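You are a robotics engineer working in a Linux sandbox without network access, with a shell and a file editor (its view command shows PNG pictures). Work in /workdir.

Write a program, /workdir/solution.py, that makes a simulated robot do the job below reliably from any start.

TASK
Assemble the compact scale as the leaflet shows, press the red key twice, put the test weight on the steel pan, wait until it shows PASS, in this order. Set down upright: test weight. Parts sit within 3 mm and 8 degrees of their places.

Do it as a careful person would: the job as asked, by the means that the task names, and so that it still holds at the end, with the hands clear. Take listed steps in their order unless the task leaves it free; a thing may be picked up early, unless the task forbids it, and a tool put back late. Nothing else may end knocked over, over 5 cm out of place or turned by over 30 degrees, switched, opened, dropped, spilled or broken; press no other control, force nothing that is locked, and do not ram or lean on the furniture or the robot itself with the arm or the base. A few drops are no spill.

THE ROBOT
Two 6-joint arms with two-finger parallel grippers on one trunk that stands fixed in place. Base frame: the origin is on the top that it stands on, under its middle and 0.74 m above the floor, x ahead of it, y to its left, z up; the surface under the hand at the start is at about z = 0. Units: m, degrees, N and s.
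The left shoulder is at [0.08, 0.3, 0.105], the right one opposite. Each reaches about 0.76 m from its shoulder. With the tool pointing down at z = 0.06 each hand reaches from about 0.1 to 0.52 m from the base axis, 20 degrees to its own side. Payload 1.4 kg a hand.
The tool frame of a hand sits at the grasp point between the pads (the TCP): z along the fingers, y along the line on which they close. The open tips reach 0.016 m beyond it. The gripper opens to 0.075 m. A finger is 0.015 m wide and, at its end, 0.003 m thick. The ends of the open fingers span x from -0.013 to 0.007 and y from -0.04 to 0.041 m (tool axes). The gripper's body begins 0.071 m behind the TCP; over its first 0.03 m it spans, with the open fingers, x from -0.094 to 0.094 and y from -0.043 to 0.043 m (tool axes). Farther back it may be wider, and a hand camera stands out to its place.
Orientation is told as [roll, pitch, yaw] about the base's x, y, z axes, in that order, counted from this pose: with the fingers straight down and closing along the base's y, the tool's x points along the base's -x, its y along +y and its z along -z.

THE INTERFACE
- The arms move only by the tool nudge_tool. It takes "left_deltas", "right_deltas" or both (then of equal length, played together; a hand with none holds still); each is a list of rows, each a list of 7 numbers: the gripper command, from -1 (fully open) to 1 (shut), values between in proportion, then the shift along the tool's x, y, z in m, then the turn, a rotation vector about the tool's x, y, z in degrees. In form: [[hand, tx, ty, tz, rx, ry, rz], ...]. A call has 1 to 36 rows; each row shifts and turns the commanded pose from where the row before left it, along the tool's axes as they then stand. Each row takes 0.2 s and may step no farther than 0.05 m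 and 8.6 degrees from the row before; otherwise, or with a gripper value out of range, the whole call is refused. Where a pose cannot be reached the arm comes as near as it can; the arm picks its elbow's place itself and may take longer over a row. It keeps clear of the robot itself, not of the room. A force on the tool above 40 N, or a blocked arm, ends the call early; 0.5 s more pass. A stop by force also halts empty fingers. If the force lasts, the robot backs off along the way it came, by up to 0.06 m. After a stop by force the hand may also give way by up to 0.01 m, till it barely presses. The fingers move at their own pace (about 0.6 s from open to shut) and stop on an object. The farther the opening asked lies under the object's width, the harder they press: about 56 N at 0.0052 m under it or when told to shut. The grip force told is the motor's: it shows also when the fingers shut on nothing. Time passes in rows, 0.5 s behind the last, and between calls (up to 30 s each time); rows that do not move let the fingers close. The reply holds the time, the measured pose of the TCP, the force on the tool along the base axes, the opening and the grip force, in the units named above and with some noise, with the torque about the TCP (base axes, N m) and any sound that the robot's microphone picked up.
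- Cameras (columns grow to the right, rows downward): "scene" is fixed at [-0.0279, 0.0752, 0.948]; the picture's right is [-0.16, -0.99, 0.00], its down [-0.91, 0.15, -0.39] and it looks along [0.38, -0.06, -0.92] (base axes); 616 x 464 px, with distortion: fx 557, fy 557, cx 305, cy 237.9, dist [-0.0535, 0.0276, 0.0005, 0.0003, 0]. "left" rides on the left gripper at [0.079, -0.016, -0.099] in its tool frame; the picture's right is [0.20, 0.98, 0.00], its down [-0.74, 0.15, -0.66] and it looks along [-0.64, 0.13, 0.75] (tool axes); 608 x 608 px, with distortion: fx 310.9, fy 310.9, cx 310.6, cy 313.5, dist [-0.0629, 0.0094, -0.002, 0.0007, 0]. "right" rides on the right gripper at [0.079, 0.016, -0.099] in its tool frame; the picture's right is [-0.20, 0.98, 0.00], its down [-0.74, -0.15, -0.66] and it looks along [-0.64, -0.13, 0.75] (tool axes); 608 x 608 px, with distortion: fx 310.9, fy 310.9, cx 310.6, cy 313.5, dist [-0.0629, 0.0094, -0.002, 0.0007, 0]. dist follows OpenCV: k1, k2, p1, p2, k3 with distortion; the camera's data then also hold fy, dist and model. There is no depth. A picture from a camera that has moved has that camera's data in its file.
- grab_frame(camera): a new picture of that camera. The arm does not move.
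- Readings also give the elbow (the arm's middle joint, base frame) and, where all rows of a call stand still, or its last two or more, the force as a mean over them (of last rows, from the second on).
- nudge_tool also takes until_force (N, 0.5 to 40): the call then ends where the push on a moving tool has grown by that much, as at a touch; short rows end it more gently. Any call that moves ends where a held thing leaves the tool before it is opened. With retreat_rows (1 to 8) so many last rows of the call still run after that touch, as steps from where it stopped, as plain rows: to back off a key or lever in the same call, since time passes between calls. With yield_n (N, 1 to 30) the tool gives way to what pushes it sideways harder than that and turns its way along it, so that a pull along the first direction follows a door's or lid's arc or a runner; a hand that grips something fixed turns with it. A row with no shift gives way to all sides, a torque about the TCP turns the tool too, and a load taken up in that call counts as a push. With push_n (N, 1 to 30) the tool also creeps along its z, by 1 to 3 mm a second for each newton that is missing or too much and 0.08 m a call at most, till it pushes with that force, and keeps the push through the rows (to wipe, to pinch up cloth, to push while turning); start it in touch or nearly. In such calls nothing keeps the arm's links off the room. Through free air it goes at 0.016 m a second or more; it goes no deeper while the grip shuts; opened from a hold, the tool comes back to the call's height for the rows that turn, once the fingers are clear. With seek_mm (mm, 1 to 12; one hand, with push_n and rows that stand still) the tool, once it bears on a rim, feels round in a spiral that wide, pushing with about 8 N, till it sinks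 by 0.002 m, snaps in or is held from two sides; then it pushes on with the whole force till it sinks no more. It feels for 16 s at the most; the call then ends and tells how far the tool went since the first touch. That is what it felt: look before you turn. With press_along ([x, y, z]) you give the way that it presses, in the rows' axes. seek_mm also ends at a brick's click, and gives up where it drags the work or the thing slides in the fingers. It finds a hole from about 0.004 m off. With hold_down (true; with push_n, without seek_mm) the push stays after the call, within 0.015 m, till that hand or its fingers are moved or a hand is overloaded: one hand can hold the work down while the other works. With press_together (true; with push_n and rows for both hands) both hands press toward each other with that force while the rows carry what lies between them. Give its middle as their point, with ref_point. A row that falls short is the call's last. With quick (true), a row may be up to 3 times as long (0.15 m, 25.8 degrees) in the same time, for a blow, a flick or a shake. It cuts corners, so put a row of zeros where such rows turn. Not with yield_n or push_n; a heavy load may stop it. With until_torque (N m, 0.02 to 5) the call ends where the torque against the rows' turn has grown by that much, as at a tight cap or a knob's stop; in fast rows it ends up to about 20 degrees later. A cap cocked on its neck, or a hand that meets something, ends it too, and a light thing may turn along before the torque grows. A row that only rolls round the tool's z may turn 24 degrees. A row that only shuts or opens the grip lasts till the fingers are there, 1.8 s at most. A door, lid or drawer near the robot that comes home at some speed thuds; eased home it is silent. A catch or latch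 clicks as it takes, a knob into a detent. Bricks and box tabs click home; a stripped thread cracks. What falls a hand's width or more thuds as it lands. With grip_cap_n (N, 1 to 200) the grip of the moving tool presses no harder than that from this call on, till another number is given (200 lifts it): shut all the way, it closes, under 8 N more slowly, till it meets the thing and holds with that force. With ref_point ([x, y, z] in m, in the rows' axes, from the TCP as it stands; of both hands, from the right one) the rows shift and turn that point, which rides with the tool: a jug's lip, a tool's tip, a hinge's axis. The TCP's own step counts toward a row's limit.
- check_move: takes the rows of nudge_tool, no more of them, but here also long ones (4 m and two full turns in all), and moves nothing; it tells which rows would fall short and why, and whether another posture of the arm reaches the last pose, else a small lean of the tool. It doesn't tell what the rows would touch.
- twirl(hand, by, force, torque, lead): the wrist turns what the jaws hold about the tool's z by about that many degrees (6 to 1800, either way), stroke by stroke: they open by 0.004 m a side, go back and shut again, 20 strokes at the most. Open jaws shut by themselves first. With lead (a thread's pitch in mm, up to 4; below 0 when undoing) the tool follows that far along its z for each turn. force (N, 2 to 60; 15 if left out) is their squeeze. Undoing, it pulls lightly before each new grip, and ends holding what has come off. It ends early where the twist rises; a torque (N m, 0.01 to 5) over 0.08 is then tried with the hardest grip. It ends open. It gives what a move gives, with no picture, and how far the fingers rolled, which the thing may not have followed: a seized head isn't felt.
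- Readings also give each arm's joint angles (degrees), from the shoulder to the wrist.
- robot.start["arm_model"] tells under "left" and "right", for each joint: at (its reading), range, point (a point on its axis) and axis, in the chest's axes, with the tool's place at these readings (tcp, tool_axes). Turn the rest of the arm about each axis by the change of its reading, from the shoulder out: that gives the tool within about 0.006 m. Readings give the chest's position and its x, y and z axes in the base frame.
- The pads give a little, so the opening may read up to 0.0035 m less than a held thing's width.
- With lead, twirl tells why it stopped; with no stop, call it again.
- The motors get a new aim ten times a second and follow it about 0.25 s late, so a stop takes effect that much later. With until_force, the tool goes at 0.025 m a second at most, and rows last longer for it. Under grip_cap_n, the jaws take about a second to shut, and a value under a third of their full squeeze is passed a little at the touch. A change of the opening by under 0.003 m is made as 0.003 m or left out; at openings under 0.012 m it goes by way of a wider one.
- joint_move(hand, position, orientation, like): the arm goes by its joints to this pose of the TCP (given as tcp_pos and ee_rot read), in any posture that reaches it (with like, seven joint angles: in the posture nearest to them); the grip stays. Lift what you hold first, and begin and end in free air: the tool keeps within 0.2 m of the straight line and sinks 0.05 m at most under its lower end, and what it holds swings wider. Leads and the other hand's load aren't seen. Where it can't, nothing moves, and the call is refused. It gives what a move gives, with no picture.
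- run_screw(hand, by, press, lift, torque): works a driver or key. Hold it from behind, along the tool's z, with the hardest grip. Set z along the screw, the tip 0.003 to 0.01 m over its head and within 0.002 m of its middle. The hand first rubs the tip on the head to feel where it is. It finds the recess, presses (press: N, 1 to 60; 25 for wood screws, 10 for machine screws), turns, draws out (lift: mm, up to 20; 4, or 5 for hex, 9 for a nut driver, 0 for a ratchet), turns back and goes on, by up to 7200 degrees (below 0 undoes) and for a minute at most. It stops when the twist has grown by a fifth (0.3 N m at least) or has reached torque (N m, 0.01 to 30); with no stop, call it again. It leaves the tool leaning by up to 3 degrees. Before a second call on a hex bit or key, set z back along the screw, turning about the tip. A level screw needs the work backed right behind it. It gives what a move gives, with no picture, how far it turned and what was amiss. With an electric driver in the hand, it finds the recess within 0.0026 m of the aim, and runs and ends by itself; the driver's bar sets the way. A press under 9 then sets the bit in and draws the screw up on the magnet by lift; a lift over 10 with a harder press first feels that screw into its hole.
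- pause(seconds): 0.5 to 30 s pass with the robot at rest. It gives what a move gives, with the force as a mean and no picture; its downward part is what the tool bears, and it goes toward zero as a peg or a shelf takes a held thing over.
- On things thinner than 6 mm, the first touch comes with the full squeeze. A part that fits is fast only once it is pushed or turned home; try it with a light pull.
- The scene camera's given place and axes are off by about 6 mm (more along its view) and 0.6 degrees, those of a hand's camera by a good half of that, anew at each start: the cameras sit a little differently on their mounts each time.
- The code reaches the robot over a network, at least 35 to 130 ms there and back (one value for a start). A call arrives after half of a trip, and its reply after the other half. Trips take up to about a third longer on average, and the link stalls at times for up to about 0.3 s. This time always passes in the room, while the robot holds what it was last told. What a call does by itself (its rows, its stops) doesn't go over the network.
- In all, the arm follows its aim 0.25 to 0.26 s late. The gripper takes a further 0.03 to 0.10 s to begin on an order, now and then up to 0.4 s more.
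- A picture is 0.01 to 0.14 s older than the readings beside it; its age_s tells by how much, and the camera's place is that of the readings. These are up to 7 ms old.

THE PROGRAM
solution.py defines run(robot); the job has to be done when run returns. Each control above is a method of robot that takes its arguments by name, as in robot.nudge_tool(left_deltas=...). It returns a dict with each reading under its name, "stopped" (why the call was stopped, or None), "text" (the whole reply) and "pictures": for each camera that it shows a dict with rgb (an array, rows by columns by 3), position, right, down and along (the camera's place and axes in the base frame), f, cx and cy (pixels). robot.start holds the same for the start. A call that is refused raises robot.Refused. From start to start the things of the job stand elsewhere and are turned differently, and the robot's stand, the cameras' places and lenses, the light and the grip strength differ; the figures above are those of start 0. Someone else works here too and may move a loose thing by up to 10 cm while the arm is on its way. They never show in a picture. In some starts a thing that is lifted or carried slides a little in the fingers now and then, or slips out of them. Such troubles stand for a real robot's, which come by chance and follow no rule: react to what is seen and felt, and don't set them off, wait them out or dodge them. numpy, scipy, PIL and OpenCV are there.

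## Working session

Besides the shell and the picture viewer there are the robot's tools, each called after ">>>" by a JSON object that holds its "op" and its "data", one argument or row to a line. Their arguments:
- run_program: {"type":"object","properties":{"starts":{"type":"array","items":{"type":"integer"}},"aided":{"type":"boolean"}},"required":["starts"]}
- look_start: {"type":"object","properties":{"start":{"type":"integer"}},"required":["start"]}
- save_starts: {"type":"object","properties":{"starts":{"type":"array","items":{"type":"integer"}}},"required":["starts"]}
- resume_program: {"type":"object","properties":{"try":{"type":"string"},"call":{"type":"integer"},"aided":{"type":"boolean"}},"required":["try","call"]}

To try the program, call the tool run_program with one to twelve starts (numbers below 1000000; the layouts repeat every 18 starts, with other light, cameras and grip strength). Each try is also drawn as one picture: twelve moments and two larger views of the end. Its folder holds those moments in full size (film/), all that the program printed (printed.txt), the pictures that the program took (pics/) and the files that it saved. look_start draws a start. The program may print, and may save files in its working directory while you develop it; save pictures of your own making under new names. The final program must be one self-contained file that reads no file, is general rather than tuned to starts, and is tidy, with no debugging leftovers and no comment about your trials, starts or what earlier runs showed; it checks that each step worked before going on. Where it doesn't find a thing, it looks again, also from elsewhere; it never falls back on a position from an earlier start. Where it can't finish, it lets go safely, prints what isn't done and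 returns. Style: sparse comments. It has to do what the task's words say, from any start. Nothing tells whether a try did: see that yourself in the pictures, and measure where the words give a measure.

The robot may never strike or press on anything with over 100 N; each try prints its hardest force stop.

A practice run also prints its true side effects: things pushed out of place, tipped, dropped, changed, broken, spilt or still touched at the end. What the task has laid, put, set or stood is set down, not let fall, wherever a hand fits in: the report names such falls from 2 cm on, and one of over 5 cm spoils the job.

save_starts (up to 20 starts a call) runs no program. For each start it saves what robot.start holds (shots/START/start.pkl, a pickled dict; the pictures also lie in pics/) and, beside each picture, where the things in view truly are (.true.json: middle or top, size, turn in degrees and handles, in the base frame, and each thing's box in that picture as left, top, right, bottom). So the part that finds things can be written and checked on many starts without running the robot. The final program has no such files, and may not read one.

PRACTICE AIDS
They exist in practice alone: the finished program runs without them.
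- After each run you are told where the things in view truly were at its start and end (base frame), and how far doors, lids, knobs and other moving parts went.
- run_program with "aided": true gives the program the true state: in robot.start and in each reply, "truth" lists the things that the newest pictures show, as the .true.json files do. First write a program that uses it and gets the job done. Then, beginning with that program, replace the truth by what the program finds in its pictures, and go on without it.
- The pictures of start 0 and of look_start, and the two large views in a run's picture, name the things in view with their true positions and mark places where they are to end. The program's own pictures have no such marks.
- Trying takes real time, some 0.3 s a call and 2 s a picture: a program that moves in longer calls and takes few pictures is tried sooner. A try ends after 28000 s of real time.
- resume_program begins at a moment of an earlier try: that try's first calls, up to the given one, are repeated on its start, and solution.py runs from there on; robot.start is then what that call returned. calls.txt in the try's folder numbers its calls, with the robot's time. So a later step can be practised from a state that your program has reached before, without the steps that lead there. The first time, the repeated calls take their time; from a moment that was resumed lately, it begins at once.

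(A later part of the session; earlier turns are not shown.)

```bash
cd /workdir; wc -l src/*.py dev/*.py; cat build.py; cat src/p1_geom.py src/p2_kin.py
```

```text
   110 src/p1_geom.py
    67 src/p2_kin.py
   200 src/p3_vision.py
   159 src/p4_models.py
   195 src/p5_arm.py
    96 src/p6_terrain.py
   148 src/p7_find.py
    64 src/p8_plan.py
   296 src/p9_job.py
    14 dev/a_self.py
    13 dev/a_settle.py
    20 dev/an1.py
    17 dev/an2.py
    17 dev/an3.py
    12 dev/an4.py
    31 dev/an5.py
    23 dev/cam.py
    13 dev/crop.py
    15 dev/d1.py
    12 dev/d2.py
    51 dev/dbg.py
    83 dev/dv.py
    11 dev/e_self.py
    26 dev/e_settle.py
    14 dev/e_walk.py
    48 dev/ex.py
    44 dev/ex2.py
    46 dev/fit.py
     9 dev/g1.py
    10 dev/g2.py
     6 dev/g3.py
    10 dev/g4.py
    10 dev/g5.py
    15 dev/g6.py
    42 dev/kin.py
    24 dev/lay.py
     4 dev/load.py
    11 dev/mont.py
    51 dev/pba.py
    32 dev/pl.py
    13 dev/pl2.py
     6 dev/q1.py
     8 dev/q2.py
    16 dev/q3.py
    20 dev/q4.py
    83 dev/scale_ba.py
    14 dev/sv.py
    12 dev/t1.py
  2241 total
import glob,sys,re
s=''.join(open(f).read().rstrip('\n')+'\n' if i==0 else '\n\n'+open(f).read().strip('\n')+'\n' for i,f in enumerate(sorted(glob.glob('/workdir/src/p*.py'))))
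if 'final' in sys.argv:
    s=''.join(l for l in s.splitlines(True) if '#dbg' not in l)
else:
    s+='\n\n'+open('/workdir/dev/dbg.py').read()
    for a in sys.argv[1:]: s+='\n\n'+open(a).read()
compile(s,'solution.py','exec')
open('/workdir/solution.py','w').write(s); print(len(s.splitlines()),'lines')
import copy
import itertools
from collections import namedtuple

import cv2
import numpy as np
from scipy.spatial.transform import Rotation

MM = 1e-3
DEG = np.pi / 180
X, Y, Z = np.eye(3)
DOWN = np.diag([-1.0, 1.0, -1.0])
SIDES = ("left", "right")


class Failed(Exception):
    """A step did not work."""


# ---------------------------------------------------------------- geometry

def rot(vector):
    return cv2.Rodrigues(np.asarray(vector, float))[0]


def rotvec(R):
    return Rotation.from_matrix(R).as_rotvec()


def pose(R=np.eye(3), t=(0, 0, 0)):
    M = np.eye(4)
    M[:3, :3], M[:3, 3] = R, t
    return M


def shift(t):
    return pose(t=t)


def turn(vector):
    return pose(rot(vector))


def inv(M):
    return pose(M[:3, :3].T, -M[:3, :3].T @ M[:3, 3])


def move(M, points):
    return np.asarray(points) @ M[:3, :3].T + M[:3, 3]


def exp(d):
    return pose(rot(d[:3]), d[3:])


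def log(M):
    return np.r_[rotvec(M[:3, :3]), M[:3, 3]]


def adjoint(M):
    """Takes a twist [turn, shift] from the frame M to its parent."""
    R = M[:3, :3]
    return np.block([[R, np.zeros((3, 3))], [np.cross(M[:3, 3], R.T).T, R]])


def spread(degrees, millimetres):
    """Covariance of a twist."""
    return np.diag(np.r_[np.ones(3) * degrees * DEG, np.ones(3) * millimetres * MM] ** 2)


def unit(v):
    return v / (np.linalg.norm(v, axis=-1, keepdims=True) + 1e-12)


def norm(v):
    return np.linalg.norm(v, axis=-1)


def wrap(angle):
    return (angle + np.pi) % (2 * np.pi) - np.pi


def aligning(a, b):
    """The smallest rotation that takes direction a to direction b."""
    axis = np.cross(a, b)
    return rot(unit(axis) * np.arctan2(norm(axis), a @ b))


def rectangle(x, y, a, b, r=0.0):
    signs = [(1, 1), (-1, 1), (-1, -1), (1, -1)]
    arc = np.linspace(0, np.pi / 2, 5 if r else 1)
    return np.array([[x + sx * (a - r) + r * np.cos(t + k * np.pi / 2),
                      y + sy * (b - r) + r * np.sin(t + k * np.pi / 2)]
                     for k, (sx, sy) in enumerate(signs) for t in arc])


def circle(r, n=36):
    t = np.arange(n) * 2 * np.pi / n
    return r * np.c_[np.cos(t), np.sin(t)]


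def solid(outline, *heights):
    """Corners in metres of a prism that is given in millimetres."""
    return np.vstack([np.c_[outline, np.full(len(outline), z)] for z in heights]) * MM


def lathe(*profile):
    """Corners of a round solid; its profile is pairs of radius and height in millimetres."""
    return np.vstack([solid(circle(r), z) for r, z in profile])

# ---------------------------------------------------------------- kinematics

class Chain:
    """Closed-form kinematics of one arm. Joint angles are in radians."""

    def __init__(self, model, chest):
        used = [0, 1, 3, 4, 5, 6]
        self.low, self.high = np.array(model["range"])[used].T * DEG
        self.home = np.array(model["at"])[used] * DEG
        self.points = np.array(model["point"])[used] + chest
        self.axes = unit(np.array(model["axis"])[used])
        self.tool = pose(Rotation.from_matrix(np.array(model["tool_axes"]).T).as_matrix(), model["tcp"] + chest)
        straight = self.home * [0, 1, 1, 1, 0, 0] + [0, 0, 0, 0, np.pi / 2, 0]
        self.tool, self.points, self.axes = self.frames(straight)
        self.home = straight
        self.signs = np.sign([self.axes[0, 2], self.axes[4, 0], self.axes[5, 2]])
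        wrist = self.points[5] + self.axes[5] * ((self.points[4] - self.points[5]) @ self.axes[5])
        self.wrist = move(inv(self.tool), wrist)
        flat = (np.vstack([self.points[:4], wrist]) @ [1, 0, 1j])
        self.shoulder = flat[1] - flat[0].real
        self.links = np.diff(flat[1:])
        self.pitch = np.arctan2(-self.tool[0, 2], -self.tool[2, 2])

    def frames(self, q):
        M, points, axes = np.eye(4), [], []
        for point, axis, angle in zip(self.points, self.axes, q - self.home):
            points.append(move(M, point))
            axes.append(M[:3, :3] @ axis)
            R = rot(axis * angle)
            M = M @ pose(R, point - R @ point)
        return M @ self.tool, np.array(points), np.array(axes)

    def forward(self, q):
        return self.frames(q)[0]

    def jacobian(self, q):
        """Turn and shift of the tool in base axes for each joint."""
        M, points, axes = self.frames(q)
        return np.vstack([axes.T, np.cross(axes, M[:3, 3] - points).T])

    def solve(self, M):
        """Joint angles for one pose or an array of poses; NaN beyond reach."""
        R = M[..., :3, :3]
        wrist = M[..., :3, 3] + R @ self.wrist
        ground = (wrist - self.points[0]) @ [1, 1j, 0]
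        heading = np.angle(ground)
        level = (R[..., 0, :] + 1j * R[..., 1, :]) * np.exp(-1j * heading)[..., None]
        pitch = np.arctan2(-level[..., 2].real, -R[..., 2, 2])
        side = np.arcsin(np.clip(level[..., 2].imag, -1, 1))
        ahead = level.real * np.cos(pitch)[..., None] - R[..., 2, :] * np.sin(pitch)[..., None]
        roll = np.arctan2(-ahead[..., 1], -ahead[..., 0])
        total = pitch - self.pitch
        upper, fore, last = self.links
        reach = np.abs(ground) + 1j * wrist[..., 2] - self.shoulder - last * np.exp(-1j * total)
        cosine = (np.abs(reach) ** 2 - abs(upper) ** 2 - abs(fore) ** 2) / (2 * abs(upper) * abs(fore))
        bend = np.arccos(np.where(np.abs(cosine) < 1, cosine, np.nan))
        second = bend + np.angle(fore / upper)
        first = np.angle((upper + fore * np.exp(-1j * second)) * np.conj(reach))
        change = [heading * self.signs[0], first, second, total - first - second,
                  side * self.signs[1], roll * self.signs[2]]
        return self.home + np.stack(change, -1)

    def margin(self, q):
        """Distance to the nearest joint limit."""
        return np.nan_to_num(np.minimum(q - self.low, self.high - q).min(-1), nan=-1.0)
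```

```bash
cd /workdir; cat src/p3_vision.py src/p4_models.py
```

```text
# ---------------------------------------------------------------- vision

# Colour weights: the inside of an outline is higher in this channel than its outside.
LIGHT = np.array([0.33, 0.34, 0.33])
BLUE = np.array([-0.7, 0.0, 0.7])
RED = np.array([0.7, -0.35, -0.35])
YELLOW = np.array([0.35, 0.35, -0.7])
DARK = np.array([0.2, -1.4, 0.3])
GREEN = np.array([-0.8, 1.6, -0.8])
LIME = np.array([-0.6, 0.9, -0.3])
ANY = np.zeros(3)

Edges = namedtuple("Edges", "points pixels normals colours")
Fit = namedtuple("Fit", "pose score count information")


class Shape:
    """Convex solids that form one silhouette, or lie in layers, and convex marks that face up."""

    def __init__(self, solids, marks=(), layered=False):
        self.solids, self.marks, self.layered = list(solids), list(marks), layered


class View:
    """A picture, the camera's pose and the pixels that are known to be covered."""

    def __init__(self, picture):
        self.image = picture["rgb"].astype(np.float32)
        self.size = np.array(self.image.shape[1::-1])
        self.focal = np.array([picture["f"], picture.get("fy", picture["f"])])
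        self.centre = np.array([picture["cx"], picture["cy"]])
        self.dist = np.array(picture.get("dist", np.zeros(5)), float)
        axes = np.array([picture["right"], picture["down"], picture["along"]]).T
        self.pose = pose(Rotation.from_matrix(axes).as_matrix(), picture["position"])
        self.covered = np.zeros(self.image.shape[:2], np.uint8)

    def flatten(self, points):
        local = move(inv(self.pose), points)
        depth = np.maximum(local[..., 2:], 0.01)
        return local[..., :2] / depth, depth[..., 0]

    def ahead(self, corners, M):
        """The part of a convex solid at pose M that lies in front of the camera."""
        depth = move(inv(self.pose) @ M, corners)[:, 2] - 0.02
        front, back = depth > 0, depth <= 0
        if front.all() or back.all():
            return corners
        share = (depth[front, None] / (depth[front, None] - depth[back]))[..., None]
        return np.vstack([corners[front], *(corners[front, None] * (1 - share) + corners[back] * share)])

    def distort(self, flat):
        k1, k2, p1, p2, k3 = self.dist
        x, y = flat[..., 0], flat[..., 1]
        r = np.minimum(x * x + y * y, 3.0)
        gain = 1 + r * (k1 + r * (k2 + r * k3))
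        bent = [x * gain + 2 * p1 * x * y + p2 * (r + 2 * x * x), y * gain + p1 * (r + 2 * y * y) + 2 * p2 * x * y]
        return np.stack(bent, -1) * self.focal + self.centre

    def project(self, points):
        return self.distort(self.flatten(points)[0])

    def shows(self, pixels):
        inside = ((pixels > 3) & (pixels < self.size - 4)).all(-1)
        index = np.clip(pixels, 0, self.size - 1).round().astype(int)
        return inside & (self.covered[index[..., 1], index[..., 0]] == 0)

    def sample(self, pixels, image=None):
        return cv2.remap(self.image if image is None else image, pixels.astype(np.float32), None,
                         cv2.INTER_LINEAR, borderMode=cv2.BORDER_REPLICATE)

    def without(self, solids, border=3):
        """This view with the given convex solids covered."""
        other = copy.copy(self)
        other.covered = self.covered.copy()
        for corners in solids:
            flat, depth = self.flatten(self.ahead(corners, np.eye(4)))
            if depth.max() > 0.02:
                hull = cv2.convexHull(np.clip(flat, -4, 4).astype(np.float32))[:, 0]
                rim = np.linspace(hull, np.roll(hull, -1, 0), 6, axis=1).reshape(-1, 2)
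                rim = [self.distort(rim).round().astype(np.int32)]
                cv2.fillPoly(other.covered, rim, 1)
                cv2.polylines(other.covered, rim, True, 1, 2 * border + 1)
        return other

    def edges(self, shape, M, step=3.0):
        """Evenly spaced points on the visible outlines of a shape at pose M."""
        eye = move(inv(M), self.pose[:3, 3])
        pieces = shape.solids + [mark for mark in shape.marks if eye[2] > mark[0][:, 2].max()]
        ends, sides = [], []
        for corners, _ in pieces:
            corners = self.ahead(corners, M)
            flat, depth = self.flatten(move(M, corners))
            hull = cv2.convexHull((flat * 300).astype(np.float32), returnPoints=False)[:, 0]
            ends.append(np.c_[corners / depth[:, None], 1 / depth, flat][hull])
            sides.append(len(hull))
        first, last = np.vstack(ends), np.vstack([np.roll(e, -1, 0) for e in ends])
        owner = np.repeat(np.arange(len(pieces)), sides)
        along = (last - first)[:, 4:]
        outward = unit(along[:, ::-1] * [1, -1])
        run = np.r_[0, np.cumsum(norm(along) * self.focal[0])]
        at = np.arange(step / 2, run[-1], step)
        side = np.searchsorted(run, at, "right") - 1
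        mixed = first[side] + (last - first)[side] * ((at - run[side]) / np.diff(run)[side])[:, None]
        flat = mixed[:, 4:]
        pixels = self.distort(flat)
        keep = self.shows(pixels) & (mixed[:, 3] < 40) & (norm(flat) < 1.6)
        if len(shape.solids) > 1:
            beyond = (flat + outward[side] * 1.5 / self.focal[0]) @ outward.T - (first[:, 4:] * outward).sum(1)
            inside = np.maximum.reduceat(beyond, np.r_[0, np.cumsum(sides)[:-1]], 1)[:, :len(shape.solids)] < 0
            if shape.layered:
                distances = np.array([abs(eye[2] - corners[:, 2].mean()) for corners, _ in pieces])
                inside &= distances < distances[owner[side], None]
            keep &= ~inside.any(1) | (owner[side] >= len(shape.solids))
        tangent = self.distort(flat + 1e-4 * unit(along)[side]) - pixels
        colours = np.array([colour for _, colour in pieces])[owner[side]]
        found = mixed[:, :3] / mixed[:, 3:4], pixels, unit(tangent[:, ::-1] * [1, -1]), colours
        return Edges(*[a[keep] for a in found])

    def search(self, edges, radius):
        """Distance along each normal to the likeliest edge, and that edge's contrast."""
        steps = np.arange(-radius - 1.5, radius + 1.6, 0.5)
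        line = edges.pixels[:, None] + steps[:, None] * edges.normals[:, None]
        aside = edges.normals[:, None, ::-1] * [1, -1]
        profile = (self.sample(line - aside) + self.sample(line) + self.sample(line + aside)) / 3
        fall = contrast((profile[:, :-4] + profile[:, 1:-3] - profile[:, 3:-1] - profile[:, 4:]) / 2, edges.colours)
        steps, left, middle, right = steps[3:-3], fall[:, :-2], fall[:, 1:-1], fall[:, 2:]
        merit = np.sqrt(np.maximum(middle, 0)) * np.exp(-0.5 * (steps / radius) ** 2)
        merit *= (middle >= left) & (middle > right) & self.shows(line[:, 3:-3])
        best = np.arange(len(merit)), merit.argmax(1)
        bend = np.minimum(left[best] - 2 * middle[best] + right[best], -1e-6)
        offset = steps[best[1]] + 0.25 * np.clip((left[best] - right[best]) / bend, -1, 1)
        return offset, np.where(merit[best] > 0, middle[best], 0)

    def slopes(self, edges, M):
        """How far each edge point moves along its normal under a twist of the shape."""
        points = move(M, edges.points)
        change = self.project(points[:, None] + 1e-5 * M[:3, :3].T) - self.project(points)[:, None]
        gradient = (change * edges.normals[:, None]).sum(-1) / 1e-5
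        return np.c_[np.cross(edges.points, gradient), gradient]

    def scan(self, shape, poses, radius, blur=2.0):
        """Slides each pose's outline over the picture; gives (score, pose), best first."""
        soft = cv2.GaussianBlur(self.image, (0, 0), blur)
        falls = [cv2.Sobel(soft, -1, *order) * (-blur / 4) for order in ((1, 0), (0, 1))]
        span = np.arange(0, radius + 1, blur)
        span = np.r_[-span[:0:-1], span]
        slides = np.stack(np.meshgrid(span, span), -1).reshape(-1, 2)
        results = []
        for M in poses:
            edges = self.edges(shape, M)
            if len(edges.points) < 8:
                continue
            edges = Edges(*[a[::len(a) // 120 + 1] for a in edges])
            at = edges.pixels[:, None] + slides
            fall = sum(self.sample(at, f) * n[:, None, None] for f, n in zip(falls, edges.normals.T))
            score = (np.tanh(contrast(fall, edges.colours) / 12) * self.shows(at)).sum(0) / (len(at) + 5)
            J = self.slopes(edges, M)[:, 3:] @ M[:2, :3].T
            d = np.linalg.solve(J.T @ J + np.eye(2), J.T @ edges.normals @ slides[score.argmax()])
            results.append((score.max(), shift([*d, 0]) @ M))
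        return sorted(results, key=lambda result: -result[0])


def contrast(fall, colours):
    signed = np.einsum("nsc,nc->ns", fall, colours)
    blind = ~colours.any(1)
    signed[blind] = norm(fall[blind]) / 2
    return signed


def fit(shape, views, start, doubt, radii=(8, 6, 4, 3, 2, 2), prior=None):
    """Moves a shape onto the edges in the views; doubt is the covariance of the prior pose.

    Where there are several views, each may shift by a pixel or so on its own.
    """
    M, prior, count = start, start if prior is None else prior, len(views)
    stiffness = np.eye(6 + 2 * count) * (2.0 if count > 1 else 1e6)
    stiffness[:6, :6] = np.linalg.inv(doubt)
    shifts = np.zeros((count, 2))
    for radius in radii:
        seen = []
        for k, view in enumerate(views):
            edges = view.edges(shape, M)
            if len(edges.points):
                edges = edges._replace(pixels=edges.pixels + shifts[k])
                J = np.c_[view.slopes(edges, M), np.kron(np.eye(count)[k], edges.normals)]
                seen.append((*view.search(edges, radius), J))
        if not seen:
            return Fit(M, 0.0, 0, np.zeros((6, 6)))
        offset, strength, J = (np.concatenate(a) for a in zip(*seen))
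        pull, d = stiffness @ np.r_[log(inv(M) @ prior), -shifts.ravel()], np.zeros(len(stiffness))
        for softness in (3, 1.5, 1, 1):
            weight = np.clip(strength / 20, 0, 1) / (1 + ((offset - J @ d) * 4 / radius / softness) ** 2)
            weight /= max(1.0, radius / 2) ** 2
            information = (J.T * weight) @ J
            d = np.linalg.solve(information + stiffness, (J.T * weight) @ offset + pull)
        M, shifts = M @ exp(d[:6]), shifts + d[6:].reshape(-1, 2)
    hits = (np.abs(offset - J @ d) < 0.9) & (strength > 5)
    return Fit(M, hits.mean(), int(hits.sum()), information[:6, :6])


# ---------------------------------------------------------------- the things of the job
# The world frame has the base's axes and lies on the table under the middle of the scale.

def chamfered(x, y, a, b, low, high, edge):
    return np.vstack([solid(rectangle(x, y, a, b), low, high - edge), solid(rectangle(x, y, a - edge, b - edge), high)])


BOARD, DECK = 9 * MM, 30 * MM
SCALE = Shape([], [
    (solid(rectangle(0, 0, 97.65, 51.66, 2.6), 30), LIGHT),
    *[(solid(rectangle(x, 5.64, 4.96, 9.19), 30), BLUE) for x in (56.5, 79.5)],
    *[(solid(rectangle(x, -8.4, 4.96, 4.85), 30), -BLUE) for x in (56.5, 79.5)],
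    (solid(rectangle(-73.5, 16, 15.4, 28.9, 1.5), 30, 30.6), -LIGHT),
    (solid(rectangle(-73.5, 16, 12.04, 26.05), 30.6), LIGHT + YELLOW),
    (solid(rectangle(-63, -34, 7.46, 12.03, 3), 30.5, 33.5), RED),
    (solid(rectangle(-86, -34, 7.46, 12.03, 3), 30.5, 33.5), -LIGHT),
    *[(chamfered(x, y, 3, 3, 30, 35.3, 1), -LIGHT) for x in (-39, 31) for y in (-23.5, 23.5)],
    *[(solid(rectangle(68, y, 21, 1.57), 30, 42.6), -LIGHT) for y in (-27.19, 27.19)]])

SITE = Shape([], SCALE.marks + [(solid(rectangle(0, 0, 135.25, 260.3), 9), GREEN)])
KEY = np.array([-63, -34, 33.5]) * MM
PEGS = [solid(rectangle(x, y, 2, 2), 9, 18) for x in (-93, -75, -49, -31) for y in (110, 145)]
PEGS += [solid(rectangle(-65, -125, 4.5, 4.5), 9, 23), solid(rectangle(0, 0, 111, 34), 9, 17),
         solid(rectangle(0, 0, 61, 65), 9, 17)]
PLANK = solid(rectangle(0, 0, 135, 260), 0, 9)
BODY = solid(rectangle(0, 0, 103, 57, 8), 9, 30)
FITTINGS = [corners for corners, _ in SCALE.marks[7:]]
FITTINGS += [solid(circle(10) + [-4, 0], 30, 39), solid(rectangle(-4, 0, 4.5, 4.5), 30, 50)]
FITTINGS += [solid(rectangle(x, y, 1.6, 2.2), 30, 38) for x in (47.6, 65.4, 70.6, 88.4) for y in (-18, 18)]
LEAFLET = [solid(rectangle(300 + z / 5, 0, 148 - z / 5, 290), 0, z + 12) for z in range(0, 265, 12)]
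# The robot's own post and feet, in its base frame.
STAND = [solid(circle(60), 0, 600), *[solid(rectangle(60, y, 40, 102), 0, 20) for y in (-300, 300)],
         *[solid(circle(52) + [60, y], 0, 110) for y in (-300, 300)]]


class Kind:
    """A sort of part. Its frame has z along its axis, and starts at its foot (a battery's middle)."""

    def __init__(self, name, shape, holds, turns, force=40, squeeze=1.0, body=None, rests=("standing",), least=0.55):
        self.name, self.shape, self.rests, self.least = name, shape, rests, least
        self.force, self.squeeze = force, squeeze
        self.solids = body or [corners for corners, _ in shape.solids]
        self.corners = np.vstack(self.solids)
        self.middle = (self.corners.max(0) + self.corners.min(0)) / 2
        spans = [np.linspace(a, b, int((b - a) / 0.008) + 2) for a, b in zip(self.corners.min(0), self.corners.max(0))]
        self.points = np.stack(np.meshgrid(*spans), -1).reshape(-1, 3)
        self.round = turns > 2
        if self.round:
            self.points[:, :2] *= np.minimum(1, spans[0][-1] / (norm(self.points[:, :2]) + 1e-9))[:, None]
        self.twins = np.array([turn(Z * angle) for angle in np.arange(turns) * 2 * np.pi / turns])
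        self.grasps, self.widths, self.costs = (np.array(a) for a in zip(*holds))


def holds(across, width, point, pitches, cost=0.0, upward=Z):
    """Grasps that close along `across` with the ends of the pads round the point (mm)."""
    upright = np.c_[np.cross(across, -upward), across, -upward]
    return [(pose(upright @ rot(Y * pitch * DEG), np.array(point) * MM) @ shift(-PAD), width * MM, cost + (pitch / 45) ** 2)
            for pitch in pitches]


def hoop(inner, outer, height, count=12):
    arcs = circle(1, 3 * count)
    arcs = [np.roll(arcs, -3 * k, 0)[:4] for k in range(count)]
    return [solid(np.vstack([outer * arc, inner * arc[::3]]), 0, height) for arc in arcs]


def painted(colour, solids):
    return Shape([(corners, colour) for corners in solids])


PAD = np.array([0.5, 0, 12.5]) * MM
PITCHES = range(-32, 33, 8)
BATTERY = Kind(
    "battery",
    Shape([(lathe((6.6, -24.2), (7, -23.8), (7, 9.2)), BLUE), (lathe((7, 9.2), (7, 22.9), (6.4, 23.5)), -BLUE),
           (lathe((6.3, -24.4)), LIGHT)], layered=True),
    [hold for across in (X, -X) for hold in holds(across, 14, (0, -0.5, 0), PITCHES, upward=Y)],
    turns=48, body=[lathe((7, -25), (7, 25))], rests=("lying",))
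COVER = Kind(
    "battery cover", painted(DARK, [solid(rectangle(0, 0, 31.2, 24.3, 1), 0, 18.3)]),
    holds(Y, 49, (0, 0, 9), PITCHES) + holds(X, 63, (0, 0, 9), PITCHES, 1.0), turns=2)
LEVEL = Kind(
    "bubble level", Shape([(lathe((7.2, 0), (7.6, 0.6), (7.6, 14), (7.1, 14.6)), YELLOW)], [(lathe((6.6, 14.8)), LIME)]),
    holds(Y, 16, (0, 0, 11), PITCHES) + holds(Y, 16, (0, 0, 8), (-64, -56, -48, 48, 56, 64)),
    turns=24, body=[lathe((8, 0), (8, 15))], rests=("standing", "lying"))
SEAL = Kind(
    "dust seal", painted(RED, hoop(11, 15, 8.6)), holds(Y, 30, (0, 0, 5.5), range(-40, 41, 8)), turns=24,
    squeeze=1.7 * MM)
GUARD = Kind(
    "pan guard",
    painted(BLUE, [solid(wall, 0, 17.8) for s in (-1, 1)
                   for wall in (rectangle(s * 28.45, 0, 1.35, 41.4), rectangle(0, s * 40.05, 29.8, 1.35))]),
    [hold for y in (0, -10, 10) for hold in holds(X, 60, (0, y, 10), PITCHES, abs(y) / 20)], turns=2, force=25)
SUPPORT = Kind(
    "pan support",
    painted(DARK, [solid(rectangle(0, 0, 7.9, 7.9), 0, 13.6), solid(rectangle(0, 0, 6.2, 30), 5.5, 12.7),
                   *[chamfered(0, y, 22.1, 3.9, 4.5, 13.7, 1.4) for y in (-29.7, 29.7)]]),
    holds(X, 16, (0, 0, 8), PITCHES[1:-1]) + holds(X, 16, (0, 0, 11), PITCHES[1:-1], 1.0) + holds(Y, 67, (0, 0, 10), PITCHES, 2.0)
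    + [hold for y in (-30, 30) for hold in holds(X, 44, (0, y, 10), PITCHES, 3.0)], turns=2)
PAN = Kind(
    "steel pan", painted(ANY, [solid(rectangle(0, 0, 24.4, 35.9, 0.5), 10)]), holds(X, 49, (0, 0, 8), PITCHES) + holds(X, 49, (0, 0, 9.5), PITCHES, 1.0),
    turns=2, force=25, body=[solid(rectangle(0, 0, 24.5, 36), 0, 10)], least=0.65)
WEIGHT = Kind(
    "test weight",
    Shape([(lathe((18, 0), (18.8, 1), (18.8, 49)), ANY), (lathe((18.8, 49), (14.5, 52.5)), ANY),
           (lathe((13.5, 57), (16.4, 60), (16.4, 63.5), (13.3, 66)), ANY)], layered=True),
    holds(Y, 38, (0, 0, 33), PITCHES) + [(shift(G[:3, 2] * 5 * MM) @ G, width, cost) for G, width, cost in
                                         holds(Y, 38, (0, 0, 30), (-64, -58, -52, -46, 46, 52, 58, 64))],
    turns=24, force=200, rests=("standing", "lying"), least=0.4)
TOUCH = Kind("red key", painted(RED, [lathe((1, 0))]), holds(Y, 0, (0, 0, 8), PITCHES), turns=24)

Seat = namedtuple("Seat", "kind pose clicks")
CROSSWISE = rot(Z * np.pi / 2)
ASSEMBLY = [
    Seat(BATTERY, pose(rot(X * np.pi / 2), [0.0795, 0, 0.037]), True),
    Seat(BATTERY, pose(rot(X * np.pi / 2), [0.0565, 0, 0.037]), True),
    Seat(COVER, pose(CROSSWISE, [0.068, 0, DECK]), True),
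    Seat(LEVEL, shift([-0.022, -0.042, 0.024]), True),
    Seat(SEAL, shift([-0.004, 0, DECK]), False),
    Seat(GUARD, pose(CROSSWISE, [-0.004, 0, DECK]), False),
    Seat(SUPPORT, pose(CROSSWISE, [-0.004, 0, 0.039]), True),
    Seat(PAN, pose(CROSSWISE, [-0.004, 0, 0.044]), False)]
WEIGHING = Seat(WEIGHT, shift([-0.004, 0, 0.054]), False)

# A finger's sections from its tip up: z, its back edge in x, its front edge, its thickness.
FINGER = np.array([[16, -3.5, 4.5, 2.3], [11, -7, 7, 3.2], [0, -15, 7, 5.3], [-12, -24, 7, 7.6],
                   [-36, -44, 7, 18], [-48, -65, 7, 24], [-58, -94, 7, 29], [-72, -94, 7, 35]])


def finger(width, heights):
    """Corners of one finger's sections at the given heights."""
    back, front, thick = (np.interp(-np.asarray(heights), -FINGER[:, 0], FINGER[:, k]) for k in (1, 2, 3))
    corners = [np.c_[x, y + width / 2 / MM, heights] for x in (back, front) for y in (0 * thick, thick)]
    return np.stack(corners, 1) * MM


def gripper(width):
    """Convex solids of a hand in its tool frame."""
    sections = finger(width, FINGER[:, 0])
    pieces = [sections[a:b].reshape(-1, 3) for a, b in ((0, 4), (3, 5), (4, 8))]
    return pieces + [p * [1, -1, 1] for p in pieces] + [solid(rectangle(-43, 0, 51, 51), -70, -95)]


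def skin(width, side):
    """Points all over a hand and its camera, in its tool frame."""
    heights = [16, 13, 10, 6, 2, -3, -8, -14, -21, -28, -36, -43, -50, -58]
    points = []
    for back, outer_back, front, outer_front in finger(width, heights):
        count = int((front - back)[0] / (3 * MM + (0.016 - back[2]) / 7)) + 2
        points += [np.linspace(back, front, count), np.linspace(outer_back, outer_front, count)]
    points = np.vstack(points)
    camera = 16 if side == "right" else -16
    rest = [solid(rectangle(x, 0, 0, y), -70, -92) for x in (-97, -43, 10) for y in (0, 25, 52, 36 + width / 2 / MM)]
    rest += [solid(circle(r, 8) + [x, y], *z) for r, x, y, z in (
        (33, -44, 0, (-120, -150)), (55, -44, 0, (-170, -200)), (0, 79, camera, (-92,)),
        (20, 81, camera, (-90,)), (32, 86, camera, (-102, -130)))]
    return np.unique(np.vstack([points, points * [1, -1, 1], *rest]), axis=0)
```

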